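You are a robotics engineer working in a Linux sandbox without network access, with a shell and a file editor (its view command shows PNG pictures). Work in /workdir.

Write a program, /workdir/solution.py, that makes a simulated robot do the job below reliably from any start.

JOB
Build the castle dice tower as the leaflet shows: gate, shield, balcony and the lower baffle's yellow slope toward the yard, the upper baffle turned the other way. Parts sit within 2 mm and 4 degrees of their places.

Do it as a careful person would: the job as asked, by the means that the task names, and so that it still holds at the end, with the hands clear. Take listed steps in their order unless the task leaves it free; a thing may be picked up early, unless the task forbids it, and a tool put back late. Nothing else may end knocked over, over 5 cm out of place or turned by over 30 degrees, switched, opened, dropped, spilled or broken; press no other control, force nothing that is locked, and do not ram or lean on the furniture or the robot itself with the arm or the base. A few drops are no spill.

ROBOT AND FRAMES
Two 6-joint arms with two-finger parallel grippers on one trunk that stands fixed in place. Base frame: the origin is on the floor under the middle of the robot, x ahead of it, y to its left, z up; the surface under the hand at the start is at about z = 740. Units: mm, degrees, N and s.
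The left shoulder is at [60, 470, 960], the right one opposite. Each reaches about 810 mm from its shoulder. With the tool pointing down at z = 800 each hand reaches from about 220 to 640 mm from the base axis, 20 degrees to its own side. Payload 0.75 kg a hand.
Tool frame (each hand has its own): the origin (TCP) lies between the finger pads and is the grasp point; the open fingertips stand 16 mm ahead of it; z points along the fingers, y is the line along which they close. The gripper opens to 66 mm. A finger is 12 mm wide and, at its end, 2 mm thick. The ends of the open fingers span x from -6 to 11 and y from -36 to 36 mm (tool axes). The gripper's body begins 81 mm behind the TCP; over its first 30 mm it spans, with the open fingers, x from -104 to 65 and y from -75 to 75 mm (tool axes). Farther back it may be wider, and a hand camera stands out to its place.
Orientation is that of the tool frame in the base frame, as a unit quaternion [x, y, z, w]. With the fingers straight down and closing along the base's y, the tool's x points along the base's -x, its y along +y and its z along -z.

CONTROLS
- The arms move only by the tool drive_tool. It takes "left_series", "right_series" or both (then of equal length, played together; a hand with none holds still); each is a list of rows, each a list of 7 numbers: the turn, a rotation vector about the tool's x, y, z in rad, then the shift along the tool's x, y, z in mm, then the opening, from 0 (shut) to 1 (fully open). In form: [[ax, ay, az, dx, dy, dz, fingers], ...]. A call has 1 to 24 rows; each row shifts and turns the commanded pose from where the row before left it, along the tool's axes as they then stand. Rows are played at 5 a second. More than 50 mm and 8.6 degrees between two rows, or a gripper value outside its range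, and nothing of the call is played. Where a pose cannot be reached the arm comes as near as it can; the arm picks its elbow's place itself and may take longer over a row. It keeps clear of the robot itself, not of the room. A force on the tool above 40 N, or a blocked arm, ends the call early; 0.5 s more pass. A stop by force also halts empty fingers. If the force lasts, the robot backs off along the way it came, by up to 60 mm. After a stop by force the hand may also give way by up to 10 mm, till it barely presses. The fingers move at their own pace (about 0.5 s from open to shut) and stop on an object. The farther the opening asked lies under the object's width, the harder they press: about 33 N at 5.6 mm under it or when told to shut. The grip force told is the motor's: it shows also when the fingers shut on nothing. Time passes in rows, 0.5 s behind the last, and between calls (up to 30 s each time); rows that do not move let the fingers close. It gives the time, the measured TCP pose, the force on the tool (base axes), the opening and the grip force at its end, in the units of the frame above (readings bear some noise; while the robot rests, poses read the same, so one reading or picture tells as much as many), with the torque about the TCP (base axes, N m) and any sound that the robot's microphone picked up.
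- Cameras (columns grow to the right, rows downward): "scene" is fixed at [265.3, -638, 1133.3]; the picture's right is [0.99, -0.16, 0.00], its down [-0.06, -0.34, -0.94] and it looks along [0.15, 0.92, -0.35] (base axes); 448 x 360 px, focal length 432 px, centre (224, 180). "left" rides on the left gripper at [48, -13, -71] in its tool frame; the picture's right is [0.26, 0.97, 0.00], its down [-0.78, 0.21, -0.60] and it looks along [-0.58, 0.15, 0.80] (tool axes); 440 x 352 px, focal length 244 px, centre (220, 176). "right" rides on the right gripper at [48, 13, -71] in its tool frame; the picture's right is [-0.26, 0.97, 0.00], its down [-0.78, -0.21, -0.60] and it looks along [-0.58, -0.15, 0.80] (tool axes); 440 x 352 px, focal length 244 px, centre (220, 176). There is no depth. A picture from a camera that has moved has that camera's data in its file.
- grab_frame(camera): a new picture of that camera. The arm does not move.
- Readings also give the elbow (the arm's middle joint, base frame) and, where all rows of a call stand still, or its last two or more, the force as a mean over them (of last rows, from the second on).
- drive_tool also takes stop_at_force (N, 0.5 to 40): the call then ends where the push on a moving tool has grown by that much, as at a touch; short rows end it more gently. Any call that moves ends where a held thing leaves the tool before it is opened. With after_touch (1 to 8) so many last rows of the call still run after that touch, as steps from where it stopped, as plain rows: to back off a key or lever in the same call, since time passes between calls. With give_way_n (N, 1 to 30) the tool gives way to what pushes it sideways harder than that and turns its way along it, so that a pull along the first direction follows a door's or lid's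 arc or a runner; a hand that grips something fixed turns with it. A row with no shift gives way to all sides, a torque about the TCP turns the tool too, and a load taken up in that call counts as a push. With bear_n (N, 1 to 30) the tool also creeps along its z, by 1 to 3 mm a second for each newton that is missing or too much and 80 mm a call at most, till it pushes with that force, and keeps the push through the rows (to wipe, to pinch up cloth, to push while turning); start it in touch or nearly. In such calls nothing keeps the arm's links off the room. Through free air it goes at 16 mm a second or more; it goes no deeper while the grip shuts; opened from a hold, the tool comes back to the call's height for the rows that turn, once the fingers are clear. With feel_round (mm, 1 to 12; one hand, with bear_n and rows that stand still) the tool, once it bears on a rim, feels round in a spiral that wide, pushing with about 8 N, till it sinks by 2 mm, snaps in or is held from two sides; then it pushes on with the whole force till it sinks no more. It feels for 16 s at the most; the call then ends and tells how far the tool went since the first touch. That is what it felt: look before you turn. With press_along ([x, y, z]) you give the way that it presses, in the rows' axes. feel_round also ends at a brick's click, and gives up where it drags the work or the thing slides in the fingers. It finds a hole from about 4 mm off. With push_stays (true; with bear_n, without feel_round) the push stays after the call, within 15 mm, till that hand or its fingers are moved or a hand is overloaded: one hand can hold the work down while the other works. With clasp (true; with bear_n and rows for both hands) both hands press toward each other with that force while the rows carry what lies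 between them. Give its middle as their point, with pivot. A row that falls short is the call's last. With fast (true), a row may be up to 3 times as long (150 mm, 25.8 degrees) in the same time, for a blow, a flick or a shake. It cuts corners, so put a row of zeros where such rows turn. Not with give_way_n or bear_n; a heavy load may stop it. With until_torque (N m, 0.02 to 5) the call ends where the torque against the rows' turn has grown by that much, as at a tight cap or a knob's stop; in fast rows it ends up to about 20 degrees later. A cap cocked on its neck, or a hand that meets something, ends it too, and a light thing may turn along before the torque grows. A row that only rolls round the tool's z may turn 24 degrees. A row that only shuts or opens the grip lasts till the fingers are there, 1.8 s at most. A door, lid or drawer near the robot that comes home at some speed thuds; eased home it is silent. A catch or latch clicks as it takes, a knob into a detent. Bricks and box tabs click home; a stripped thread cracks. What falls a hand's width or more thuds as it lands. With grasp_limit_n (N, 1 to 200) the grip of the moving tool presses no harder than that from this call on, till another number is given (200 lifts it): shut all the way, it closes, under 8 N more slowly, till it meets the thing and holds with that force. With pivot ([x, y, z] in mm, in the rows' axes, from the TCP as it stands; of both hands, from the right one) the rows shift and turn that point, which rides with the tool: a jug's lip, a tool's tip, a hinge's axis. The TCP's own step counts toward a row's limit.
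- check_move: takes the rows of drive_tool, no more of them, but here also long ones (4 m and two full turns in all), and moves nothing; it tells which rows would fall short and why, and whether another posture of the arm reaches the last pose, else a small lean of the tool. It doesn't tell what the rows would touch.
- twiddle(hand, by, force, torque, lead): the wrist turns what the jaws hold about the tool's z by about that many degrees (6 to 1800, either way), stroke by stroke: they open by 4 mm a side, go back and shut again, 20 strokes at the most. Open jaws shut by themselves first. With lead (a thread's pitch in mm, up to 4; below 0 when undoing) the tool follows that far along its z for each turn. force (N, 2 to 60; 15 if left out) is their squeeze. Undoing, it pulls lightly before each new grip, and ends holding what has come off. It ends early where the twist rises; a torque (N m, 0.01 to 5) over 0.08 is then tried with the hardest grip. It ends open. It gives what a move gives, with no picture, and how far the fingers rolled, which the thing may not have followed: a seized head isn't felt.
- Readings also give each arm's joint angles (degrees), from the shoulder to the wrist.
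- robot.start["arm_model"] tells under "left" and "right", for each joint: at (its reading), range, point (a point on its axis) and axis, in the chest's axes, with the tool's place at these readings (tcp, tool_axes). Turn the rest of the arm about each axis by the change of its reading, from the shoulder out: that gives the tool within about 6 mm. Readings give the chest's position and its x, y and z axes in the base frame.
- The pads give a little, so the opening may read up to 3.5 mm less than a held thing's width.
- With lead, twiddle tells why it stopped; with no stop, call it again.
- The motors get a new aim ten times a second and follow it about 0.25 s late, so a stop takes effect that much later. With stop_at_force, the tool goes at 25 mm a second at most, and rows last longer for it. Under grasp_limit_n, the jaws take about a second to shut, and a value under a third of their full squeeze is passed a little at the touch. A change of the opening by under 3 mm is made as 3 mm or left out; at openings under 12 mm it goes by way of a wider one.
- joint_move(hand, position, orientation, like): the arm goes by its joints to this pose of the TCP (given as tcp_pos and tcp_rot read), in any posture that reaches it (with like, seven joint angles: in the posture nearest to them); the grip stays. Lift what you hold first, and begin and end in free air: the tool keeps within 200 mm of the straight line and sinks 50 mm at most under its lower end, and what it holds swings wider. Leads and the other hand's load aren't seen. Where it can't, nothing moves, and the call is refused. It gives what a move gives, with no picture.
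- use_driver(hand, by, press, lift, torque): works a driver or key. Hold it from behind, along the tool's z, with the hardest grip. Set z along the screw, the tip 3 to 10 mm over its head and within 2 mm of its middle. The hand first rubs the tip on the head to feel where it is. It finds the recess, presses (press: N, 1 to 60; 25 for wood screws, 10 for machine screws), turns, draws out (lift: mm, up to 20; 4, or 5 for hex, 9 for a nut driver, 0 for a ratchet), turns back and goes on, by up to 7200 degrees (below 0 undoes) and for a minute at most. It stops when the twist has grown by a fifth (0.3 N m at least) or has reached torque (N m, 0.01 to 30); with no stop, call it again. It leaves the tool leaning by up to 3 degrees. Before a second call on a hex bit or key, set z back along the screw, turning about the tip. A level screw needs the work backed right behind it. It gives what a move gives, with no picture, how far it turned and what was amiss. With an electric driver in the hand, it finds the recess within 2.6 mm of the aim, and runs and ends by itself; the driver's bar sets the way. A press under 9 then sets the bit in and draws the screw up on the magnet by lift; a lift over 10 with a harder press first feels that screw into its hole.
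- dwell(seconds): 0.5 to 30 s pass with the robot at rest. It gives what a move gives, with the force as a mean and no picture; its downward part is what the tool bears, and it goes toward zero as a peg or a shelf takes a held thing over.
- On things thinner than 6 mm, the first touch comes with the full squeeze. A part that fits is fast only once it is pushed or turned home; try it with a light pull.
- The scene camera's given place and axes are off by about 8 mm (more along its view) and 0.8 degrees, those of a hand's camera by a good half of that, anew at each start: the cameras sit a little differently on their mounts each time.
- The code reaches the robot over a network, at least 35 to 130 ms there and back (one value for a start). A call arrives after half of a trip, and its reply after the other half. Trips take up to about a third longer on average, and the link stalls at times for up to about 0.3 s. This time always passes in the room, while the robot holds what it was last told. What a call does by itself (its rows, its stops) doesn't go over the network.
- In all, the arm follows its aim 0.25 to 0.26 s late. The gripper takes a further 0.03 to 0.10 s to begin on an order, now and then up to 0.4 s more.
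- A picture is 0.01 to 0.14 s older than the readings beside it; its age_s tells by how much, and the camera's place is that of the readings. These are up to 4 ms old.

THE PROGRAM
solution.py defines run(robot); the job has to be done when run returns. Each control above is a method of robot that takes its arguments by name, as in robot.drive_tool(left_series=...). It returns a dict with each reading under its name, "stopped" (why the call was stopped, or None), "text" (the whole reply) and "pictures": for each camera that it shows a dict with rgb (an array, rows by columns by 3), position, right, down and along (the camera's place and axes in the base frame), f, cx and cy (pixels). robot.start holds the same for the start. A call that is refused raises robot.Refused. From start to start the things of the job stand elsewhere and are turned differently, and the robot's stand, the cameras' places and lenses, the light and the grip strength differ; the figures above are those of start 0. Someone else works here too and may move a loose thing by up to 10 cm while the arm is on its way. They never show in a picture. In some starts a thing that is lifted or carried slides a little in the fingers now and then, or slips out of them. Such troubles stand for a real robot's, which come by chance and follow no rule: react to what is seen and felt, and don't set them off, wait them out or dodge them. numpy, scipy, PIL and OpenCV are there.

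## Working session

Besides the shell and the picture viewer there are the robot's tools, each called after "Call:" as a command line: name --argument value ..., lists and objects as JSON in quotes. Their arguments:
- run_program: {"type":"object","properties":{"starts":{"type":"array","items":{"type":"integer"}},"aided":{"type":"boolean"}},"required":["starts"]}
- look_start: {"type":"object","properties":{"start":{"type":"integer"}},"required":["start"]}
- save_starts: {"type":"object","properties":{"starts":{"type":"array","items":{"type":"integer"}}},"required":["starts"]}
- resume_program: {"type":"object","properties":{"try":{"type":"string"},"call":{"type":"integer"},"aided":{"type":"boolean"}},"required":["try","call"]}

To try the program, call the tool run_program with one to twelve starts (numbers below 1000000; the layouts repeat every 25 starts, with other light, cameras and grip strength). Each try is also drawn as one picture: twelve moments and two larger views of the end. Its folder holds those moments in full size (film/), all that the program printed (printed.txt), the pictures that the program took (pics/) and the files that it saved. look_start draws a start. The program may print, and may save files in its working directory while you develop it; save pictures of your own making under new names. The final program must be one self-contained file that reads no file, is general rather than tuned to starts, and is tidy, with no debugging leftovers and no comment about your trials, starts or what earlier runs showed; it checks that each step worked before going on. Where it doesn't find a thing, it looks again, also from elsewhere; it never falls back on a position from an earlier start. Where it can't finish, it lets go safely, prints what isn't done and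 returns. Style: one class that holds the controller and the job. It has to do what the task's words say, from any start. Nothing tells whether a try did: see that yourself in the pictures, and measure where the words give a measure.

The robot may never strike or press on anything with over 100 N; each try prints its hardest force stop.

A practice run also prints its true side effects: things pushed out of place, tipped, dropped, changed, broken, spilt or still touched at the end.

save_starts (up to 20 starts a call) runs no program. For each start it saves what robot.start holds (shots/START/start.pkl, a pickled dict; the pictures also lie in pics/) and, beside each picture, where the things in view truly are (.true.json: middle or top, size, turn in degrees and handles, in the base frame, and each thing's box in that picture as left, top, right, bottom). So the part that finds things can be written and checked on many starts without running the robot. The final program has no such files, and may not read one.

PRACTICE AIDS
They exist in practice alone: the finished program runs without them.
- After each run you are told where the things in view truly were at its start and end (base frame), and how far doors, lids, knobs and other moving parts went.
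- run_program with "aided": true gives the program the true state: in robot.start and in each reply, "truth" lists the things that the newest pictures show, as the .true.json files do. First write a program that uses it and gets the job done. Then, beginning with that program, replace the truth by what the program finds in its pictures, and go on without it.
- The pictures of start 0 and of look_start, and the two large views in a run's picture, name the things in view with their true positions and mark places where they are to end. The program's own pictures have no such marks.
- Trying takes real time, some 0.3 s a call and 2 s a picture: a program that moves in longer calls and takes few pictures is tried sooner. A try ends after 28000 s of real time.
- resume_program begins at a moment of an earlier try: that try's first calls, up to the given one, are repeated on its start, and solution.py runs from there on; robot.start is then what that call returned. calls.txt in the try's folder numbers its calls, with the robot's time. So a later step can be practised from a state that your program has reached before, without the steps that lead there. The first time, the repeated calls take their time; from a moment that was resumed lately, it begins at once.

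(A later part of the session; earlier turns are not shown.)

```bash
cd /workdir && cat src/d_vis.py
```

```text
# ---------------------------------------------------------------- pictures
# A "scene" is a list of (model, pose in the camera's frame).

# Per paint: brightness, green against red, blue against both; logarithmic and relative to the table.
TINTS = np.array([[-0.2, 0.02, -0.02], [-0.25, -0.3, -0.055], [-0.8, -0.6, -0.52], [0.05, -0.49, -0.92], [0.25, -0.38, -0.25],
                  [-0.55, -1.15, -0.55], [-0.75, 0.12, 0.62], [-1.4, -0.3, -0.05]])
TINT_SPREAD = np.array([[0.8, 0.07, 0.07], [0.8, 0.065, 0.06], [0.45, 0.1, 0.14], [0.35, 0.08, 0.17], [0.4, 0.06, 0.06],
                        [0.5, 0.22, 0.16], [0.6, 0.2, 0.2]])


RGB_TO_TINT = np.array([[1 / 3, -1, -0.5], [1 / 3, 1, -0.5], [1 / 3, 0, 1]], np.float32)


def log_colours(rgb):
    return np.log(np.asarray(rgb, np.float32) + 6) @ RGB_TO_TINT


def table_colour(shots):
    colours = np.concatenate([log_colours(shot["rgb"]).reshape(-1, 3) for shot in shots])
    colours = colours[(colours[:, 0] > 4.2) & (colours[:, 1] > 0.2) & (colours[:, 2] < 0.3)]
    return np.median(colours, 0).astype(np.float32)


def make_picture(shot, table):
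    """A picture with its colours taken relative to the table's, and each pixel's odds for each paint."""
    rgb = np.asarray(shot["rgb"], np.float32)
    soft = cv2.GaussianBlur(log_colours(rgb) - table, (0, 0), 0.6)
    odds = np.stack([(1 + (((soft - mean) / spread) ** 2).sum(-1) / 4) ** -3.5 for mean, spread in zip(TINTS, TINT_SPREAD)])
    return Bag(rgb=rgb, odds=(odds / odds.sum(0)).astype(np.float32), f=float(shot["f"]),
               middle=np.array([shot["cx"], shot["cy"]]) - 0.5, size=np.array(rgb.shape[1::-1]))


def project(pic, points):
    return points[..., :2] / points[..., 2:] * pic.f + pic.middle


def rays(pic, pixels):
    return np.concatenate([(pixels - pic.middle) / pic.f, np.ones(np.shape(pixels)[:-1] + (1,))], -1)


def cast(pic, scene, pixels):
    """What shows at these pixels: inverse depth, index in the scene, paint and surface normal."""
    ray = rays(pic, pixels).T.astype(np.float32)
    n = len(pixels)
    near, who, paint, normal = np.zeros(n, np.float32), np.full(n, -1), np.full(n, GREEN), np.zeros((n, 3))
    for k, (m, T) in enumerate(scene):
        normals = m.planes[:, :, :3] @ T[:3, :3].T
        offsets = m.planes[:, :, 3] - normals @ T[:3, 3]
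        facing = offsets > 0
        slopes = (-normals / np.where(np.abs(offsets) < 1e-6, -1e-6, offsets)[:, :, None]).astype(np.float32)
        corners, starts = apply(T, m.corners), np.cumsum([0] + [len(p) for p in m.points[:-1]])
        flat = corners[:, :2] / np.maximum(corners[:, 2:], 1e-3)
        ahead = np.minimum.reduceat(corners[:, 2], starts)[:, None] > 1
        low = np.where(ahead, np.minimum.reduceat(flat, starts), -9)
        high = np.where(ahead, np.maximum.reduceat(flat, starts), 9)
        some = (low < ray[:2].max(1, initial=-9)).all(1) & (high > ray[:2].min(1, initial=9)).all(1) & facing.any(1)
        for j in np.flatnonzero(some):
            s = np.flatnonzero((ray[0] > low[j, 0]) & (ray[0] < high[j, 0]) & (ray[1] > low[j, 1]) & (ray[1] < high[j, 1]))
            crossing = slopes[j] @ ray[:, s]
            front = crossing[facing[j]]
            entry = front.min(0)
            hit = (entry > crossing[~facing[j]].max(0, initial=0)) & (entry > near[s])
            s = s[hit]
            near[s], who[s], paint[s] = entry[hit], k, m.paint[j]
            normal[s] = normals[j, facing[j]][front[:, hit].argmin(0)]
    return near, who, paint, normal


def grid(low, high, step):
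    return np.stack(np.meshgrid(np.arange(low[0], high[0], step), np.arange(low[1], high[1], step)), -1)


def covered(pic, scene, grow=7):
    """Mask of the pixels that the scene covers, a little grown."""
    pixels = grid((1.5, 1.5), pic.size, 4)
    hit = (cast(pic, scene, pixels.reshape(-1, 2))[1] >= 0).reshape(pixels.shape[:2]).astype(np.uint8)
    return cv2.dilate(cv2.resize(hit, tuple(pic.size), interpolation=cv2.INTER_NEAREST), np.ones((grow, grow), np.uint8)) > 0


def select(bag, keep):
    return Bag(**{name: values[keep] for name, values in vars(bag).items()})


def outline(pic, scene, wanted):
    """Visible edge points of the wanted things, with the change of colour expected across each."""
    found = []
    for k in wanted:
        m, T = scene[k]
        points = apply(T, m.p)
        f1, f2 = (((n @ T[:3, :3].T) * points).sum(1) < 0 for n in (m.n1, m.n2))
        i = np.flatnonzero(np.where(m.smooth, f1 != f2, f1 | f2) & (points[:, 2] > 15))
        found.append((np.full(len(i), k), i, m.edge[i] + 100000 * k, points[i], m.along[i] @ T[:3, :3].T))
    e = Bag(**dict(zip(("thing", "index", "edge", "point", "along"), map(np.concatenate, zip(*found)))))
    e.pixel = project(pic, e.point)
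    tangent = project(pic, e.point + e.along) - e.pixel
    e.normal = tangent[:, ::-1] * [-1, 1] / (norm(tangent)[:, None] + 1e-9)
    e.weight = np.minimum(1.5 * norm(tangent), 3)
    e = select(e, ((e.pixel > 3) & (e.pixel < pic.size - 4)).all(1))

    offsets = (-0.05, 0.05, -1, 1, -4, 4)
    near, _, paint, normal = (x.reshape(len(offsets), len(e.pixel), *x.shape[1:])
                              for x in cast(pic, scene, np.concatenate([e.pixel + o * e.normal for o in offsets])))
    e.hue = TINTS[paint[3], 1:] - TINTS[paint[2], 1:]
    e.light = np.where(paint[2] == paint[3], (normal[3] - normal[2]) @ pic.up, 0)
    step = np.abs(1 / np.maximum(near[2], 1e-4) - 1 / np.maximum(near[3], 1e-4))
    shows = (paint[2] != paint[3]) | (norm(normal[2] - normal[3]) > 0.3) | (step > 2.5)
    e.weight *= np.where(paint[2] != paint[3], 1.5, 0.4 + 0.8 * np.minimum(np.abs(e.light), 1))
    return select(e, shows & (np.maximum(near[0], near[1]) < 1 / (e.point[:, 2] - 0.6)) & ~(paint[2:] == FINGER).any(0))


def evidence(pic, e, reach):
    """For offsets along each edge point's normal: how well an edge there suits, and its raw strength."""
    offsets = np.arange(-reach - 0.5, reach + 0.51, 0.5)
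    at = (e.pixel[:, None] + offsets[:, None] * e.normal[:, None]).astype(np.float32)
    values = cv2.remap(pic.rgb, at[..., 0], at[..., 1], cv2.INTER_LINEAR, borderMode=cv2.BORDER_REPLICATE)
    level = cv2.GaussianBlur(values, (0, 1), 8, borderType=cv2.BORDER_REPLICATE) + 6
    single = (values[:, 2:] - values[:, :-2]) / level[:, 1:-1] @ RGB_TO_TINT
    slope, count = single.copy(), np.ones(len(single))
    for s in (1, 2):
        same = (e.edge[s:] == e.edge[:-s]) & (e.index[s:] - e.index[:-s] == s) & (e.hue[s:] == e.hue[:-s]).all(1)
        for mine, other in ((slice(s, None), slice(-s)), (slice(-s), slice(s, None))):
            slope[mine] += single[other] * same[:, None, None]
            count[mine] += same
    slope /= count[:, None, None]
    contrast = norm(e.hue)[:, None]
    by_hue = 3 * np.maximum(np.einsum("ntc,nc->nt", slope[..., 1:], e.hue), 0) / np.maximum(contrast, 0.25) ** 2
    wrong_way = slope[..., 0] * e.light[:, None] < 0
    by_light = 6 * np.abs(slope[..., 0]) * np.where(wrong_way & (np.abs(e.light) > 0.5)[:, None], 0.25, 1)
    strength = np.where(contrast > 0, by_hue, by_light).astype(np.float32)
    top = np.maximum(cv2.dilate(strength, np.ones((1, 5), np.uint8)), 1e-6)
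    return offsets[1:-1], strength ** 2 / top / (top + 0.5), strength


def edge_motion(pic, e, T):
    """How the edge points move along their normals for a twist of the frame T."""
    pull = np.c_[e.normal, -(e.normal * e.point[:, :2]).sum(1) / e.point[:, 2]] * (pic.f / e.point[:, 2:])
    return np.c_[pull @ T[:3, :3], np.radians(np.cross(e.point - T[:3, 3], pull) @ T[:3, :3])]


def search(offsets, score, motion, weight, cov):
    """The twist that best puts the edges on the evidence, by annealed sampling from its prior."""
    rng = np.random.default_rng(0)
    root = np.linalg.cholesky(cov)
    rows = rng.permutation(len(motion))[:350]
    motion, weight = motion[rows] @ root, weight[rows] / weight[rows].sum()
    gains, axes = np.linalg.eigh((motion.T * weight) @ motion)
    best = np.zeros((1, 6))
    for blur, spread, count, keep in ((3.2, 99, 1200, 40), (2, 1.5, 1000, 24), (1.2, 0.7, 700, 12), (0.6, 0.35, 400, 1)):
        table = cv2.GaussianBlur(score[rows], (0, 1), blur)
        table[:, [0, -1]] = table.mean(1, keepdims=True)
        steps = rng.standard_normal((count, 6)) * np.minimum(1, spread / np.sqrt(np.maximum(gains, 1e-9)))
        z = np.vstack([best, best[rng.integers(len(best), size=count)] + steps @ axes.T])
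        cells = np.clip(np.rint((z @ motion.T - offsets[0]) * 2), 0, len(offsets) - 1).astype(int)
        merit = table[np.arange(len(rows)), cells] @ weight - 0.004 * (z * z).sum(1)
        best = z[np.argsort(-merit)[:keep]]
    return root @ best[0]


def nearest_peaks(offsets, score, strength, expected, width):
    pull = score * np.exp(-0.5 * ((offsets - expected[:, None]) / width) ** 2)
    pull = pull[:, 1:-1] * (strength[:, 1:-1] >= np.maximum(strength[:, 2:], strength[:, :-2]))
    rows, i = np.arange(len(pull)), pull.argmax(1)
    a, b, c = (strength[rows, i + k] for k in range(3))
    return offsets[i + 1] + 0.25 * np.clip((a - c) / np.minimum(a - 2 * b + c, -1e-6), -1, 1), pull[rows, i]


def fit(pic, members, T, others, cov):
    """Moves a rigid group of (model, pose in the group) from the pose T onto the picture's edges.

    Gives the new pose, the share of edges found, and the normal equations of the edges alone.
    """
    start, wanted = T, range(len(members))
    for narrowing in (1, 0.25, 0.06):
        e = outline(pic, [(m, T @ place) for m, place in members] + others, wanted)
        if e.weight.sum() < 25:
            return None
        motion = edge_motion(pic, e, T)
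        spread = np.sqrt(narrowing * np.einsum("ni,ij,nj->n", motion, cov, motion).max())
        offsets, score, strength = evidence(pic, e, int(np.clip(2.5 * spread, 4, 36)))
        d = search(offsets, score, motion, e.weight, cov * narrowing) if spread > 0.8 else np.zeros(6)
        prior = np.linalg.inv(cov)
        for width in (1.2, 0.9, 0.7):
            at, found = nearest_peaks(offsets, score, strength, motion @ d, width)
            weighted = motion.T * (found * e.weight / 4)
            info, pull = weighted @ motion, weighted @ at
            d = np.linalg.solve(info + prior, pull - prior @ untwist(inverse(start) @ T))
        T = T @ twist(d)
    return Bag(T=T, quality=found @ e.weight / e.weight.sum(), length=e.weight.sum(), info=info, pull=pull - info @ d)


def paint_match(pic, scene, hidden, reach=0, mercy=0):
    """Slides the scene's paints over the picture by up to reach pixels; a wrong paint counts for `mercy`.

    Gives the best shift, the area explained there, and the visible and whole areas (pixels).
    """
    corners = np.vstack([apply(T, m.corners) for m, T in scene])
    nothing = Bag(shift=np.zeros(2), score=0, visible=0, area=1)
    if corners[:, 2].max() < 30:
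        return nothing
    corners = project(pic, np.maximum(corners, [-np.inf, -np.inf, 1]))
    low, high = np.maximum(corners.min(0), -reach - 60), np.minimum(corners.max(0), pic.size + reach + 60)
    if (high - low).min() < 3:
        return nothing
    step = max(1, np.sqrt((high - low).prod()) / 45)
    pixels = grid(low, high, step)
    paints = cast(pic, scene, pixels.reshape(-1, 2))[2].reshape(pixels.shape[:2])
    pad = int(np.ceil(reach / step))
    at = (low + step * grid((-pad, -pad), np.add(paints.shape[::-1], pad), 1)).astype(np.float32)
    shown = cv2.remap((~hidden).astype(np.float32), at[..., 0], at[..., 1], cv2.INTER_NEAREST)
    scores = np.zeros((2 * pad + 1, 2 * pad + 1), np.float32)
    for paint in set(np.unique(paints)) - {GREEN}:
        gain = cv2.remap((1 - mercy) * pic.odds[paint] + mercy - (1 + mercy) * pic.odds[GREEN], at[..., 0], at[..., 1], cv2.INTER_LINEAR)
        scores += cv2.matchTemplate(gain * shown, (paints == paint).astype(np.float32), cv2.TM_CCORR)
    row, column = np.unravel_index(scores.argmax(), scores.shape)
    solid = paints != GREEN
    visible = (shown[row:row + len(solid), column:column + solid.shape[1]] * solid).sum()
    return Bag(shift=step * np.array([column - pad, row - pad]), score=scores.max() * step ** 2,
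               visible=visible * step ** 2, area=max(1, solid.sum()) * step ** 2)


def slid(pic, T, centre, pixels):
    """The pose T, moved across the picture so that the point centre shifts by so many pixels."""
    return shift(*(pixels * apply(T, centre)[2] / pic.f)) @ T


def nominal_mount(side):
    s = 1 if side == "left" else -1
    axes = [[0.256 * s, 0.9667, 0], [-0.7757, 0.2054 * s, -0.5968], [-0.5769, 0.1528 * s, 0.8024]]
    return pose((48, -13 * s, -71), Rotation.from_matrix(np.transpose(axes)).as_matrix())


def finger_scene(mount, gap):
    return [(model, inverse(mount) @ shift(y=side * gap / 2)) for side, model in FINGERS.items()]


def find_mount(pic, side, gap):
    """Pose of a hand's camera in its tool frame, from the outline of the fingers."""
    nominal = nominal_mount(side)
    points, ahead = [], []
    for flip in ([1, 1, 1], [1, -1, 1]):
        for a, b, n in (((-1.9, 0.1, 16), (-14, 3.2, -20), 25), ((-1.9, 0.1, 16), (8.1, 0.1, 16), 7),
                        ((8.1, 1.4, 16), (14.5, 14.2, -15), 25)):
            line = np.linspace(a, b, n) + [0, gap / 2, 0]
            points.append(line * flip)
            ahead.append((line + 0.01 * np.subtract(b, a)) * flip)
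    points, ahead = np.vstack(points), np.vstack(ahead)
    core = np.array([3, gap / 2 + 6, -10]) * np.c_[np.ones(len(points)), np.sign(points[:, 1]), np.ones(len(points))]

    def cost(d, image, width):
        d = np.r_[d, np.zeros(6 - len(d))] * [1, 1, 1, 0.06, 0.06, 0.06]
        pixel, further, inner = project(pic, apply(inverse(nominal @ twist(d)), np.array([points, ahead, core])))
        normal = (further - pixel)[:, ::-1] * [-1, 1] / norm(further - pixel)[:, None]
        normal *= np.sign(((pixel - inner) * normal).sum(1))[:, None]
        out, within = (map_coordinates(image, (pixel + o * normal).T[::-1], order=1, mode="nearest") for o in (width, -width))
        return -np.tanh(out - within).mean() + 0.0005 * ((d[:3] / 6) ** 2).sum() + 0.002 * ((d[3:] / 0.4) ** 2).sum()

    d = np.zeros(3)
    for width, method, count in ((16, "Powell", 3), (6, "Powell", 3), (2.5, "Powell", 3), (1, "BFGS", 6)):
        image = cv2.GaussianBlur(log_colours(pic.rgb)[..., 0], (0, 0), 0.7 * width)
        d = minimize(cost, np.r_[d, np.zeros(count - len(d))], args=(image, width), method=method).x
    return nominal @ twist(d * [1, 1, 1, 0.06, 0.06, 0.06])


def on_map(values, points):
    column, row = np.moveaxis(np.nan_to_num((points[..., :2] - MAP_LOW) / CELL + 0.5).clip(0, 9999).astype(int), -1, 0)
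    return values[np.minimum(row, len(values) - 1), np.minimum(column, values.shape[1] - 1)]
```

```bash
cd /workdir && cat src/e_est.py
```

```text
# ---------------------------------------------------------------- the controller and the job

ARM_DOUBT = np.r_[1, 0.8, 0.8, 2, 2, 2.5, 0, 0.3, 0.4, 0, 0.3, 0, 6, 2, 2, 0.15, 0.15, 0.1, 1, 1, 1, 0.4, 0.4, 0.4]
ON_TABLE = np.array([1, 1, 0.003, 0.002, 0.002, 0.3])
CELL, MAP_LOW, MAP_HIGH = 5, (100, -800), (1200, 800)
SLOTS = 20
SURE = 150  # lead, in pixels, that settles a part's kind and front
# The leaflet's steps after the courtyard, each with its place in the courtyard's frame.
RIM_Y = 32.2
STEPS = [("ramp", shift(0, RIM_Y, 16)), ("gate", shift(0, RIM_Y, 16)), ("baffle", shift(0, RIM_Y, 56)),
         ("shield", shift(0, RIM_Y, 72)), ("baffle", shift(0, RIM_Y, 100) @ turn("z", 180)), ("balcony", shift(0, RIM_Y, 116)),
         ("crown", shift(0, RIM_Y, 144)), ("turret", shift(21, RIM_Y + 27, 166))]
# How a part is led in: the corner that goes first and its height over the seat, the tilt towards that corner,
# and the sideways offsets with which it first clears its mate, then leans on it, and is then levelled.
LEAD_IN = dict.fromkeys(ACROSS, Bag(corner=(25, 31, 0), at=(0, 0, 2), tilt=(5.5, 4.5), clear=2.3, lean=-1.2, level=0)) | dict(
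    ramp=Bag(corner=(21.5, 27.5, 0), at=(0, 0, 2.8), tilt=(6, 5), clear=-2.3, lean=1.2, level=2.6),
    gate=Bag(corner=(21.7, 0, 0), at=(0, 1.3, 23), tilt=(6, 0), clear=1.7, lean=-1.2, level=-2.2))
# A part that stands higher than this over its place isn't in.
PROUD = dict.fromkeys(ACROSS, 3.2) | dict(ramp=4)
# A joint rests about SAG beyond its aim, give or take its FRICTION, and moves in jerks of about JERK.
SAG = np.array([0, 0.9, 0, 0.15, 0.1, -0.1])
FRICTION = np.array([0.15, 1.2, 0.45, 0.2, 0.3, 0.22])
JERK = np.array([0.07, 0.12, 0.1, 0.15, 0.17, 0.2])
SPARE = np.array([4, 3, 15, 4, 8, 9])
BACK_OFF, LIFT = 55, 25


class Trouble(Exception):
    """A step didn't work; the scene has to be looked at again."""


class Castle:
    def __init__(self, robot):
        self.robot = robot
        self.arms = {side: Bag(side=side, slot=slice(24 * k, 24 * k + 24), errors=np.zeros(24), mount=nominal_mount(side),
                               friction=FRICTION, opening=66, held=None, table=None, parked=False, engaged=False)
                     for k, side in enumerate(SHOULDERS)}
        self.cov = np.diag(np.r_[ARM_DOUBT, ARM_DOUBT, np.zeros(6 * SLOTS)] ** 2)
        self.bodies, self.pictures, self.hints = [], [], []
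        self.backdrop = self.headroom = self.site = None
        self.read(robot.start)

    # ------------------------------------------------------------ estimating

    def camera(self, pic, errors=None):
        return true_tool(pic.arm.side, pic.q, pic.arm.errors if errors is None else errors) @ pic.arm.mount

    def add_body(self, kind, T, doubt):
        first = min(set(range(48, len(self.cov), 6)) - {body.slot.start for body in self.bodies})
        body = Bag(kind=kind, members=[(MODELS[kind], np.eye(4))], slot=slice(first, first + 6), step=-1, since=0,
                   lead=np.inf, support=1, peeks=0, lost=False)
        self.bodies.append(body)
        self.reset(body, T, doubt)
        return body

    def forget(self, body):
        self.bodies = [other for other in self.bodies if other is not body]

    def reset(self, body, T, doubt):
        """Gives a body a new pose; pictures taken so far say nothing more about it."""
        body.T, body.since = T, self.clock
        self.cov[body.slot], self.cov[:, body.slot] = 0, 0
        self.loosen(body, doubt)

    def loosen(self, body, doubt):
        """Admits that a body may have moved by so much along and about the base's axes."""
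        axes = np.kron(np.eye(2), body.T[:3, :3])
        self.cov[body.slot, body.slot] += axes.T @ np.diag(np.square(doubt)) @ axes

    def scenery(self, pic, but=None):
        """The other bodies as the picture's camera should see them."""
        view = inverse(self.camera(pic))
        pic.up = view[:3, 2]
        return [(m, view @ body.T @ place) for body in self.bodies if body is not but for m, place in body.members]

    def hidden_from(self, pic, body):
        """Pixels where something else stands before a body."""
        distance = norm(apply(inverse(self.camera(pic)) @ body.T, body.members[-1][0].centre))
        return pic.hand_mask | covered(pic, [(m, T) for m, T in self.scenery(pic, body) if norm(apply(T, m.centre)) < distance], 3)

    def measure(self, pic, body, hidden=None, mercy=0.6):
        """Fits a body to a picture. The verdict is "found", "absent" or "unseen"."""
        arm, members, T = pic.arm, body.members, inverse(self.camera(pic)) @ body.T
        least_paint = 0.55 if len(members) == 1 else 0.3  # the tower's inside is too dark to show its paints
        centre = apply(members[-1][1], members[-1][0].centre)
        distance = norm(apply(T, centre))
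        m = Bag(verdict="unseen", H=np.zeros((6, len(self.cov))))
        if distance > 520 or apply(T, centre)[2] < 0.5 * distance - 40:
            return m
        m.H[:, arm.slot] = untwist(inverse(self.camera(pic, arm.errors + 0.01 * np.eye(24)) @ T) @ body.T).T / 0.01
        m.H[:, body.slot] = np.eye(6)
        shake = untwist(inverse(T) @ twist(np.diag([0.25, 0.25, 0.25, 0.06, 0.06, 0.06])) @ T)
        m.noise = shake.T @ shake + np.diag(np.square([0.15, 0.15, 0.3, 0.3, 0.3, 0.15])) * (distance / 130) ** 2
        if body.kind == "ramp":  # being pale, it looks a little too big and so too near
            eye = np.r_[inverse(T)[:3, 3] - centre, 0, 0, 0]
            m.noise += np.outer(eye, eye) * 0.02 ** 2
        m.doubt = m.H @ self.cov @ m.H.T

        hidden = self.hidden_from(pic, body) if hidden is None else hidden
        reach = min(45, 3 * np.sqrt(np.linalg.eigvalsh(m.doubt[:3, :3])[-1]) * pic.f / distance)
        reach *= reach > 6
        match = paint_match(pic, [(model, T @ place) for model, place in members], hidden, reach, mercy)
        if match.visible < np.clip((0.5 if reach else 0.15) * match.area, 100, 2500):
            return m
        if match.score < 0.6 * least_paint * match.visible:
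            m.verdict = "absent"
            return m
        others = pic.hand + self.scenery(pic, body)
        m.fit = fit(pic, members, slid(pic, T, centre, match.shift), others, 2 * (m.doubt + m.noise))
        if m.fit:
            m.match = paint_match(pic, [(model, m.fit.T @ place) for model, place in members], hidden, 0, mercy)
            m.offset = untwist(inverse(T) @ m.fit.T)
            m.verdict = "found" if m.fit.quality > 0.25 and m.match.score > least_paint * m.match.visible else "absent"
        return m

    def absorb(self, m):
        """Kalman update of arms and bodies from one fit."""
        damping = np.linalg.inv(np.eye(6) + m.fit.info @ m.noise)
        info, pull = damping @ m.fit.info, damping @ (m.fit.pull + m.fit.info @ m.offset)
        gain = self.cov @ m.H.T @ np.linalg.inv(np.eye(6) + info @ m.doubt)
        change = gain @ pull
        self.cov -= gain @ info @ m.H @ self.cov
        self.cov = (self.cov + self.cov.T) / 2
        for arm in self.arms.values():
            arm.errors = arm.errors + change[arm.slot]
        for body in self.bodies:
            body.T = body.T @ twist(change[body.slot])

    def observe(self, pic, body):
        m = self.measure(pic, body)
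        if m.verdict == "found":
            self.absorb(m)
        return m.verdict

    def observe_all(self, pic, but=None):
        view = inverse(self.camera(pic))
        bodies = sorted(self.bodies, key=lambda body: norm((view @ body.T)[:2, 3]))
        return [(body, self.observe(pic, body)) for body in bodies if body is not but]

    # ------------------------------------------------------------ finding the parts

    def ground(self, pic, pixels, height=0):
        """Where the pixels' rays come down to this height over the table."""
        camera = self.camera(pic)
        ray = rays(pic, pixels) @ camera[:3, :3].T
        return camera[:3, 3] + ray * (TABLE_Z + height - camera[2, 3]) / np.minimum(ray[..., 2:], -1e-3)

    def blobs(self, pic):
        """Patches on the table that nothing known explains, and the mask of what is explained."""
        hidden = pic.hand_mask | covered(pic, self.scenery(pic), 9)
        places = self.ground(pic, grid((0, 0), pic.size, 1))
        if self.backdrop is not None:
            hidden |= on_map(self.backdrop, places) > 0
        solid = cv2.morphologyEx(((pic.odds[GREEN] < 0.5) & ~hidden).astype(np.uint8), cv2.MORPH_CLOSE, np.ones((3, 3), np.uint8))
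        count, labels, stats, middles = cv2.connectedComponentsWithStats(solid)
        found = []
        for k in range(1, count):
            mask, centre = labels == k, self.ground(pic, middles[k], 15)
            distance = norm(centre - self.camera(pic)[:3, 3])
            area = stats[k, cv2.CC_STAT_AREA] * (distance / pic.f) ** 2
            if np.ptp(places[mask], axis=0).max() > 300 or not (200 < centre[0] < 860 and abs(centre[1]) < 680):
                hidden |= mask
            elif area > 180 and distance < 480:
                found.append(Bag(mask=mask, centre=centre, distance=distance, area=area))
        return sorted(found, key=lambda blob: blob.distance), hidden

    def identify(self, pic, blob, hidden, kinds):
        """Tries each kind of part in each heading on a blob and adds the one that explains it."""
        view, pixels = inverse(self.camera(pic)), blob.mask.sum()
        paints = pic.odds[:, blob.mask].mean(1)
        guesses = []
        for kind in kinds:
            model = MODELS[kind]
            if paints[np.unique(model.paint)].sum() < 0.55 or not 0.15 < blob.area / (4 * model.half[:2].prod()) < 3.5:
                continue
            for yaw in range(0, 1 if kind == "turret" else 360, 12):
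                T = shift(*blob.centre[:2], TABLE_Z) @ turn("z", yaw) @ shift(*-model.centre[:2])
                match = paint_match(pic, [(model, view @ T)], hidden, 0.5 * model.half.max() * pic.f / blob.distance)
                if match.visible > 0.6 * match.area:
                    centre = apply(T, model.centre)
                    moved = self.ground(pic, project(pic, apply(view, centre)) + match.shift, centre[2] - TABLE_Z)
                    guesses.append((match.score - 0.3 * (match.area - match.visible), kind, yaw, pose(moved - centre) @ T))
        tried, best = [], None
        for score, kind, yaw, T in sorted(guesses, key=lambda guess: -guess[0]):
            if score < 0.3 * pixels or len(tried) == 5:
                break
            if any(kind == other and abs(wrap(yaw - angle)) < 30 for other, angle in tried):
                continue
            tried.append((kind, yaw))
            body = self.add_body(kind, T, ON_TABLE * [3, 3, 1, 1, 1, 16])
            m = self.measure(pic, body, hidden, mercy=0)
            self.forget(body)
            if m.verdict == "found" and m.match.visible > 0.7 * m.match.area and m.match.score > 0.6 * max(pixels, m.match.visible):
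                merit = m.match.score / pixels + m.fit.quality
                if m.fit.quality > 0.33 and (best is None or merit > best[0]):
                    best = merit, kind, T, m
        if best is None:
            return None
        _, kind, T, m = best
        body = self.add_body(kind, T, ON_TABLE * 40)
        m.doubt = m.H @ self.cov @ m.H.T
        self.absorb(m)
        body.since, body.lead = pic.clock, 0
        return body

    def discover(self, pic, kinds):
        blobs, hidden = self.blobs(pic)
        for blob in blobs:
            if covered(pic, self.scenery(pic), 5)[blob.mask].mean() < 0.3:
                self.identify(pic, blob, hidden, kinds)

    def review(self, body, kinds):
        """Weighs kind and front of a body over its best pictures; gives the lead over the runner-up and the support."""
        shots = []
        for pic in [pic for pic in self.pictures if pic.clock >= body.since]:
            view, hidden = inverse(self.camera(pic)), self.hidden_from(pic, body)
            shots.append((paint_match(pic, [(MODELS[body.kind], view @ body.T)], hidden).visible, pic, view, hidden))
        shots = [shot for shot in sorted(shots, key=lambda shot: -shot[0])[:6] if shot[0] > 0]
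        ranking = []
        for kind in kinds:
            if abs(MODELS[kind].half[0] - MODELS[body.kind].half[0]) < 4:
                for yaw in range(0, 1 if kind == "turret" else 360, 90):
                    T = body.T @ turn("z", yaw)
                    ranking.append((sum(paint_match(pic, [(MODELS[kind], view @ T)], hidden, 1).score
                                        for _, pic, view, hidden in shots), kind, yaw))
        if not ranking:
            body.support = 0
            return
        ranking.sort(reverse=True)
        score, body.kind, yaw = ranking[0]
        body.members, body.T = [(MODELS[body.kind], np.eye(4))], body.T @ turn("z", yaw)
        if yaw:
            self.loosen(body, ON_TABLE * 3)
        body.lead = score - (ranking[1][0] if len(ranking) > 1 else min(score, 0)) + body.peeks * SURE / 3
        body.support = score / max(1, sum(shot[0] for shot in shots))

    def map_table(self):
        """Where the table is bare in the pictures, and where the leaflet and other big things stand."""
        cells = grid(MAP_LOW, MAP_HIGH, CELL)
        points = np.concatenate([cells, np.full(cells.shape[:2] + (1,), TABLE_Z)], -1)
        green, seen = np.zeros(cells.shape[:2]), np.zeros(cells.shape[:2])
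        for pic in self.pictures:
            local = apply(inverse(self.camera(pic)), points)
            at = np.where(local[..., 2:] > 20, project(pic, local), -9).astype(np.float32)
            clear = cv2.remap((~pic.hand_mask).astype(np.uint8), at[..., 0], at[..., 1], cv2.INTER_NEAREST)
            green += clear * (cv2.remap(pic.odds[GREEN], at[..., 0], at[..., 1], cv2.INTER_LINEAR) > 0.7)
            seen += clear
        bare = (green > 0.25 * seen).astype(np.uint8)
        bare = cv2.morphologyEx(bare, cv2.MORPH_OPEN, np.ones((3, 3), np.uint8))
        count, labels, stats, _ = cv2.connectedComponentsWithStats(bare)
        table = labels == 1 + stats[1:, cv2.CC_STAT_AREA].argmax()
        for body in self.bodies:
            model = MODELS[body.kind]
            table |= (np.abs(apply(inverse(body.T), points) - model.centre)[..., :2] < model.half[:2] + 12).all(-1)
        backdrop = cv2.morphologyEx((~table).astype(np.uint8), cv2.MORPH_OPEN, np.ones((27, 27), np.uint8))
        self.backdrop = cv2.dilate(backdrop, np.ones((7, 7), np.uint8)) & ~table
        self.room = CELL * cv2.distanceTransform(1 - self.backdrop, cv2.DIST_L2, 5)
        tall = self.backdrop & (seen > 0) & (cells[..., 0] > 560)
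        self.headroom = CELL * cv2.distanceTransform(1 - tall, cv2.DIST_L2, 5)

    def loose(self, kind=None):
        return [body for body in self.bodies if kind in (None, body.kind) and len(body.members) == 1]

    def doubtful(self):
        return [body for body in self.bodies if body.lead < SURE]

    def missing(self, lead=0):
        """Kinds of which not all parts are known with this lead."""
        have = [model for body in self.bodies if body.lead >= lead for model, _ in body.members]
        have += [MODELS[arm.held.kind] for arm in self.arms.values() if arm.held]
        return [kind for kind, count in STOCK.items() if sum(model is MODELS[kind] for model in have) < count]

    def sort_out(self):
        """Reviews the doubtful parts, knowing which kinds the sure ones leave over, and drops what is no part."""
        for _ in range(2):
            for body in self.doubtful():
                self.review(body, self.missing(SURE))
        for kind, count in STOCK.items():
            for k, body in enumerate(sorted(self.loose(kind), key=lambda body: (body.lead < SURE, -body.support))):
                if body.support < 0.5 or k >= count and body.lead >= SURE:
                    self.forget(body)

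    def take_stock(self, new):
        """Finds the parts in the pictures so far."""
        self.pictures += new
        kinds = list(STOCK)
        for pictures in (new, self.pictures):
            for pic in pictures:
                if pictures is new:
                    self.observe_all(pic)
                self.discover(pic, kinds)
            for body in self.bodies:
                body.since = 0
                self.review(body, STOCK)
            self.sort_out()
            self.map_table()
            kinds = self.missing()
            if not kinds:
                return
```

```bash
cd /workdir && cat src/f_move.py
```

```text
    # ------------------------------------------------------------ moving

    def note(self, text):
        print(f"{self.clock:6.1f} s  {text}")

    def read(self, reply):
        self.clock = reply["clock"]
        for side, arm in self.arms.items():
            arm.reading = pose(reply[side + "_tcp_pos"], Rotation.from_quat(reply[side + "_tcp_rot"]).as_matrix())
            arm.q, arm.gap = joints_for(side, arm.reading), reply[side + "_finger_gap"]
            arm.angles = reply[side + "_joint angles"]

    def tool(self, arm, q=None):
        return true_tool(arm.side, arm.q if q is None else q, arm.errors)

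    def take_aim(self, arm):
        """Makes the arm's commanded pose known: the rows of drive_tool count from it."""
        arm.aim, arm.sag = arm.reading, SAG
        self.read(self.robot.joint_move(hand=arm.side, position=arm.aim[:3, 3].tolist(), like=list(arm.angles),
                                        orientation=Rotation.from_matrix(arm.aim[:3, :3]).as_quat().tolist()))

    def play(self, arm, aims):
        rows = []
        for aim in aims:
            step = untwist(inverse(arm.aim) @ aim)
            count = int(max(norm(step[:3]) / 48, norm(step[3:]) / 8.4)) + 1
            for between in [arm.aim @ twist(step * k / count) for k in range(1, count)] + [aim]:
                d, arm.aim = untwist(inverse(arm.aim) @ between), between
                rows.append([*np.radians(d[3:]).tolist(), *d[:3].tolist(), arm.opening / 66])
        arm.parked = False
        for first in range(0, len(rows), 24):
            reply = self.robot.drive_tool(**{arm.side + "_series": rows[first:first + 24]})
            self.read(reply)
            if reply["stopped"]:
                arm.aim = None
            if arm.held and self.slipped(arm):
                raise Trouble(f"the {arm.held.kind} slipped out of the {arm.side} hand")
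            if reply["stopped"]:
                raise Trouble(f"the {arm.side} arm was stopped: {reply['stopped']}")

    def slipped(self, arm):
        return arm.gap < arm.held.gap - max(2, 0.2 * arm.held.gap)

    def set_fingers(self, arm, opening):
        if opening != arm.opening:
            arm.opening = opening
            self.play(arm, [arm.aim] * 3)

    def follow(self, arm, path, free=True):
        """Takes the joints through these readings, one a row, aiming ahead by their friction, which free moves teach."""
        path = np.where(np.abs(path - arm.q).max(0) > 0.5 * JERK, path, arm.q)
        way, aims = np.zeros(6), []
        for before, q in zip([arm.q, *path], path):
            way = np.where(np.abs(q - before) > 0.002, np.sign(q - before), way)
            aims.append(q + way * arm.friction)
        # The last aim takes the pull off the joints, so that they don't creep on.
        self.play(arm, links(arm.side, np.array(aims + aims[-1:] * 2 + [path[-1]]) - arm.sag)[2])
        overshoot = free * way * np.clip(arm.q - path[-1], -0.6, 0.6)
        arm.sag = arm.sag + 0.25 * way * overshoot
        arm.friction = np.clip(arm.friction - 0.2 * overshoot, 0.4 * FRICTION, 3 * FRICTION)

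    def glide(self, arm, T, step=9, free=True):
        """Moves the tool along a short straight line."""
        start = self.tool(arm)
        d = untwist(inverse(start) @ T)
        shares = np.linspace(0, 1, int(max(norm(d[:3]) / step, norm(d[3:]) / 4)) + 2)[1:, None]
        path = readings_for(arm.side, start @ twist(d * shares), arm.errors)
        if not within_limits(path).all():
            raise Trouble(f"the {arm.side} arm can't follow a straight line here")
        self.follow(arm, path, free)

    def settle(self, arm, T, point, slack, tries, free=True):
        """Nudges single joints until the frame `point` of the tool is within the slack of its place at T."""
        for attempt in range(tries + 1):
            now = self.tool(arm) @ point
            motion = untwist(inverse(now) @ self.tool(arm, arm.q + 0.01 * np.eye(6)) @ point).T / 0.01 / np.c_[slack]
            error = untwist(inverse(now) @ T @ point) / slack
            if norm(error) < 1 + 0.06 * attempt or attempt == tries:
                return norm(error)
            options = []
            for used in map(np.array, itertools.product((False, True), repeat=6)):
                d = used * np.linalg.solve((motion * used).T @ (motion * used) + np.eye(6), (motion * used).T @ error)
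                if used.any() and (np.abs(d) > 0.5 * JERK)[used].all():
                    options.append((norm(error - motion @ d) ** 2 + 0.5 * ((motion * JERK * used) ** 2).sum(), d))
            if not options:
                return norm(error)
            self.follow(arm, arm.q + min(options, key=lambda option: option[0])[1][None], free)

    # ------------------------------------------------------------ keeping clear

    def obstacles(self, *but):
        return [(m, body.T @ place) for body in self.bodies if not any(body is other for other in but) for m, place in body.members]

    def clearance(self, arm, q, gap, obstacles, held=None):
        """Least room round arm, hand and held part at each of the postures q."""
        balls = hand_points(gap)
        if held:
            balls = np.vstack([balls, np.c_[apply(held.T, SKINS[held.kind]), np.full(len(SKINS[held.kind]), 3)]])
        elbow, wrist, _ = links(arm.side, q)
        forearm = np.linspace(wrist[:, :3, 3], elbow[:, :3, 3], 9, axis=1)
        points = np.concatenate([apply(self.tool(arm, q), balls[:, :3]), forearm], 1)
        radii = np.r_[balls[:, 3], np.full(9, 52)] + np.zeros(points.shape[:2])
        height = points[..., 2] - TABLE_Z
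        room = np.minimum(height, norm(np.maximum(points[..., ::2] - STAND_EDGE, 0))) - radii
        if self.headroom is not None:
            leaning = points - np.clip(height - radii, 0, 270)[..., None] * [0.3, 0, 0]
            room = np.minimum(room, np.maximum(on_map(self.headroom, leaning), height - 275) - radii - 4)
        for model, T in obstacles:
            near = norm(points - apply(T, model.centre)) < norm(model.half) + radii + 20
            room[near] = np.minimum(room[near], distance_to(model, apply(inverse(T), points[near])) - radii[near])
        return room.min(1)

    def can_take(self, arm, poses, gap, obstacles, held=None):
        q = readings_for(arm.side, poses, arm.errors)
        return bool(within_limits(q, SPARE / 2).all()) and self.clearance(arm, q, gap, obstacles, held).min() > 0

    def steps_between(self, arm, a, b):
        tools = links(arm.side, np.linspace(a, b, 5))[2]
        steps = untwist(inverse(tools[:-1]) @ tools[1:])
        return max(norm(steps[:, :3]).sum() / 32, norm(steps[:, 3:]).sum() / 6.5)

    def route(self, arm, goal):
        """Postures to pass on a short clear way to the posture goal."""
        obstacles = self.obstacles()
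        ends = np.array([arm.q, goal])
        tools = links(arm.side, ends)[2]
        inward = np.stack([-np.cos(np.radians(ends[:, 0])), -np.sin(np.radians(ends[:, 0])), [0, 0]], -1)
        nodes = [joints_for(arm.side, pose(inward * pull + [0, 0, rise]) @ tools)
                 for rise in (25, 50, 100, 160, 230) for pull in (0, 70, 170)]
        nodes += [joints_for(arm.side, self.over_table(arm, reach, ends[:, 0], z)) * [1, 1, 1, 1, 1, 0] + ends * [0, 0, 0, 0, 0, 1]
                  for reach, z in ((330, 900), (330, 1040), (480, 1030))]
        nodes = np.vstack(nodes)
        nodes = nodes[within_limits(nodes, SPARE / 2)]
        nodes = np.vstack([ends, nodes[self.clearance(arm, nodes, arm.gap, obstacles, arm.held) > 8]])
        room = np.minimum(self.clearance(arm, nodes, arm.gap, obstacles, arm.held) - 2, 10)
        places = links(arm.side, nodes)[2][:, :3, 3]
        lengths = norm(places[:, None] - places) + 1.5 * np.abs(nodes[:, None] - nodes).max(-1) + 50
        queue, done = [(0, 0, [0])], set()
        while queue:
            _, length, path = heapq.heappop(queue)
            here = path[-1]
            if here in done:
                continue
            if here:
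                a, b = nodes[path[-2]], nodes[here]
                count = int(3 * self.steps_between(arm, a, b)) + 2
                need = np.minimum(np.minimum(room[path[-2]] + 1.5 * np.arange(count), room[here] + 1.5 * np.arange(count)[::-1]), 10)
                if (self.clearance(arm, np.linspace(a, b, count), arm.gap, obstacles, arm.held) < need).any():
                    continue
            if here == 1:
                return nodes[path[1:]]
            done.add(here)
            for k in set(range(len(nodes))) - done:
                heapq.heappush(queue, (length + lengths[here, k] + lengths[k, 1] * (k != 1), length + lengths[here, k], path + [k]))
        raise Trouble(f"no clear way for the {arm.side} arm")

    def over_table(self, arm, reach, swing, z):
        """Tool pose pointing down, so far from the shoulder and in this direction."""
        return shift(*SHOULDERS[arm.side][:2], z) @ turn("z", swing) @ shift(x=reach) @ DOWN

    def travel(self, arm, T):
        for other in self.arms.values():
            if other is not arm:
                self.park(other)
        self.go(arm, T)

    def go(self, arm, T):
        goal = readings_for(arm.side, T, arm.errors)
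        if not within_limits(goal):
            raise Trouble(f"out of the {arm.side} arm's reach")
        for q in self.route(arm, goal):
            self.follow(arm, np.linspace(arm.q, q, int(self.steps_between(arm, arm.q, q)) + 2)[1:])

    def park(self, arm):
        if not arm.parked:
            self.go(arm, self.over_table(arm, 300, -4 * np.sign(SHOULDERS[arm.side][1]), 960))
            arm.parked = True

    # ------------------------------------------------------------ looking

    def snap(self, arm):
        shot = self.robot.grab_frame(camera=arm.side)["pictures"][arm.side]
        return Bag(arm=arm, q=arm.q, gap=arm.gap, shot=shot, clock=self.clock)

    def develop(self, pic):
        vars(pic).update(vars(make_picture(pic.shot, pic.arm.table)))
        pic.up = inverse(self.camera(pic))[:3, 2]
        pic.hand = finger_scene(pic.arm.mount, pic.gap)
        if pic.arm.held:
            self.follow_held(pic)
            pic.hand.append((MODELS[pic.arm.held.kind], inverse(pic.arm.mount) @ pic.arm.held.T))
        pic.hand_mask = covered(pic, pic.hand)
        pic.arm.picture = pic
        return pic

    def look(self, arm):
        return self.develop(self.snap(arm))

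    def follow_held(self, pic):
        """Finds how the held part sits in the fingers; it may have slid along them."""
        arm, held = pic.arm, pic.arm.held
        model, others, fingers = MODELS[held.kind], pic.hand + self.scenery(pic), covered(pic, pic.hand, 3)
        tries = [(0, (0.7, 0.5, 0.7, 0.6, 1, 0.6)), (0, (3, 0.8, 3, 1, 4, 1)), (0, (7, 1, 7, 2, 10, 2))]
        tries += [(pivot, (4, 1, 4, 2, 7, 2)) for pivot in (-15, 15, -30, 30, -45, 45, -60, 60, -75, 75)]
        best, merit = None, 0
        for pivot, doubt in tries:
            if pivot == -15 and best and best.quality > 0.33:
                break
            T = shift(3, 0, 12) @ turn("y", pivot) @ shift(-3, 0, -12) @ held.T
            spread = untwist(inverse(T) @ twist(np.diag(doubt)) @ T)
            found = fit(pic, [(model, np.eye(4))], inverse(arm.mount) @ T, others, spread.T @ spread)
            if found:
                score = found.quality * paint_match(pic, [(model, found.T)], fingers, mercy=0.5).score
                if score > merit * (1.2 if pivot else 1.07):
                    best, merit = found, score
        held.quality = best.quality if best else 0
        if held.quality > 0.25:
            held.T = arm.mount @ best.T

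    def viewpoints(self, wanted, count):
        """Tool poses from which the cameras best see the wanted cells of the table (which they discount)."""
        cells = grid(MAP_LOW, MAP_HIGH, CELL)[::4, ::4]
        points = np.concatenate([cells, np.full(cells.shape[:2] + (1,), TABLE_Z + 15)], -1)
        options, obstacles = [], self.obstacles()
        for arm in self.arms.values():
            shot = self.robot.start["pictures"][arm.side]
            lens = make_picture(shot, 0)
            blind = np.pad(covered(lens, finger_scene(arm.mount, 66)), 1, constant_values=True)
            free = cv2.distanceTransform((~blind).astype(np.uint8), cv2.DIST_L2, 3)
            for reach, swing, z in itertools.product((250, 310, 370, 430, 490), range(0, 73, 8), (940, 1000)):
                T = self.over_table(arm, reach, -swing * np.sign(SHOULDERS[arm.side][1]), z)
                if T[0, 3] > 205 and self.can_take(arm, np.array([T, shift(z=-20) @ T]), 66, obstacles):
                    local = apply(inverse(T @ arm.mount), points)
                    at = np.where(local[..., 2:] > 20, project(lens, local), -9).astype(np.float32)
                    border = cv2.remap(free, at[..., 0], at[..., 1], cv2.INTER_NEAREST) * norm(local) / lens.f
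                    options.append((arm, T, np.clip((border - 25) / 25, 0, 1) * np.clip((480 - norm(local)) / 200, 0, 1)))
        chosen = []
        for _ in range(count):
            arm, T, sees = options.pop(int(np.argmax([(sees * wanted).sum() for _, _, sees in options])))
            wanted *= 1 - 0.85 * sees
            chosen.append((arm, T))
        return sorted(chosen, key=lambda view: (view[0].side, -abs(view[1][1, 3])))

    def survey(self):
        """Looks over the table until all parts are found; the first pictures also calibrate the cameras."""
        x, y = np.moveaxis(grid(MAP_LOW, MAP_HIGH, CELL)[::4, ::4], -1, 0)
        wanted = ((x > 220) & (x < 780) & (np.abs(y) < 580)) * np.where(np.abs(y) < 420, 1, 0.5)
        for count in (14, 6, 6, 6):
            raw = []
            for arm, T in self.viewpoints(wanted, count):
                self.travel(arm, T)
                raw.append(self.snap(arm))
            for arm in self.arms.values():
                if arm.table is None:
                    shots = [pic.shot for pic in raw if pic.arm is arm] + [self.robot.start["pictures"][arm.side]]
                    arm.table = table_colour(shots)
                    brightest = dict(shots[0], rgb=np.max([shot["rgb"] for shot in shots], 0))
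                    arm.mount = find_mount(make_picture(brightest, arm.table), arm.side, arm.gap)
            self.take_stock([self.develop(pic) for pic in raw])
            while self.doubtful():
                self.peek(self.doubtful()[0])
            if not self.missing():
                return
            self.note(f"still looking for: {', '.join(self.missing())}")

    def vantage(self, face, slant):
        """Arm and tool pose to look at a frame from its -y side, as slanting as reach allows up to this sine."""
        yaw, lean = np.mgrid[0:360:15, -60:61:12].reshape(2, -1)
        tools, options = face @ turn("z", yaw) @ DOWN @ turn("y", lean) @ shift(z=-110), []
        for arm in self.arms.values():
            eye, q = (inverse(face) @ tools @ arm.mount)[:, :3, 3], readings_for(arm.side, tools, arm.errors)
            costs = np.maximum(eye[:, 1] / norm(eye), -slant) + np.abs(lean) / 600 + np.abs(q[:, 3]) / 400 + 0.1 * arm.parked
            options += [(costs[k], arm, tools[k]) for k in np.flatnonzero(within_limits(q, SPARE))]
        for _, arm, T in sorted(options, key=lambda option: option[0]):
            if self.can_take(arm, np.array([T, shift(z=-20) @ T]), 66, self.obstacles()):
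                return arm, T
        raise Trouble("no place to look from")

    def peek(self, body):
        """Looks at the front of a part whose kind or heading is in doubt, and the next time at its back."""
        self.note(f"taking another look at the {body.kind}")
        face = body.T @ turn("z", 180 * body.peeks) @ shift(0, -MODELS[body.kind].half[1], 15)
        body.peeks += 1
        if not self.attempt(lambda: self.inspect(*self.vantage(face, 0.55))):
            self.sort_out()

    def inspect(self, arm, T):
        """Looks at the parts with the open hand from this pose."""
        self.set_fingers(arm, 66)
        self.travel(arm, T)
        self.update(self.look(arm))
```

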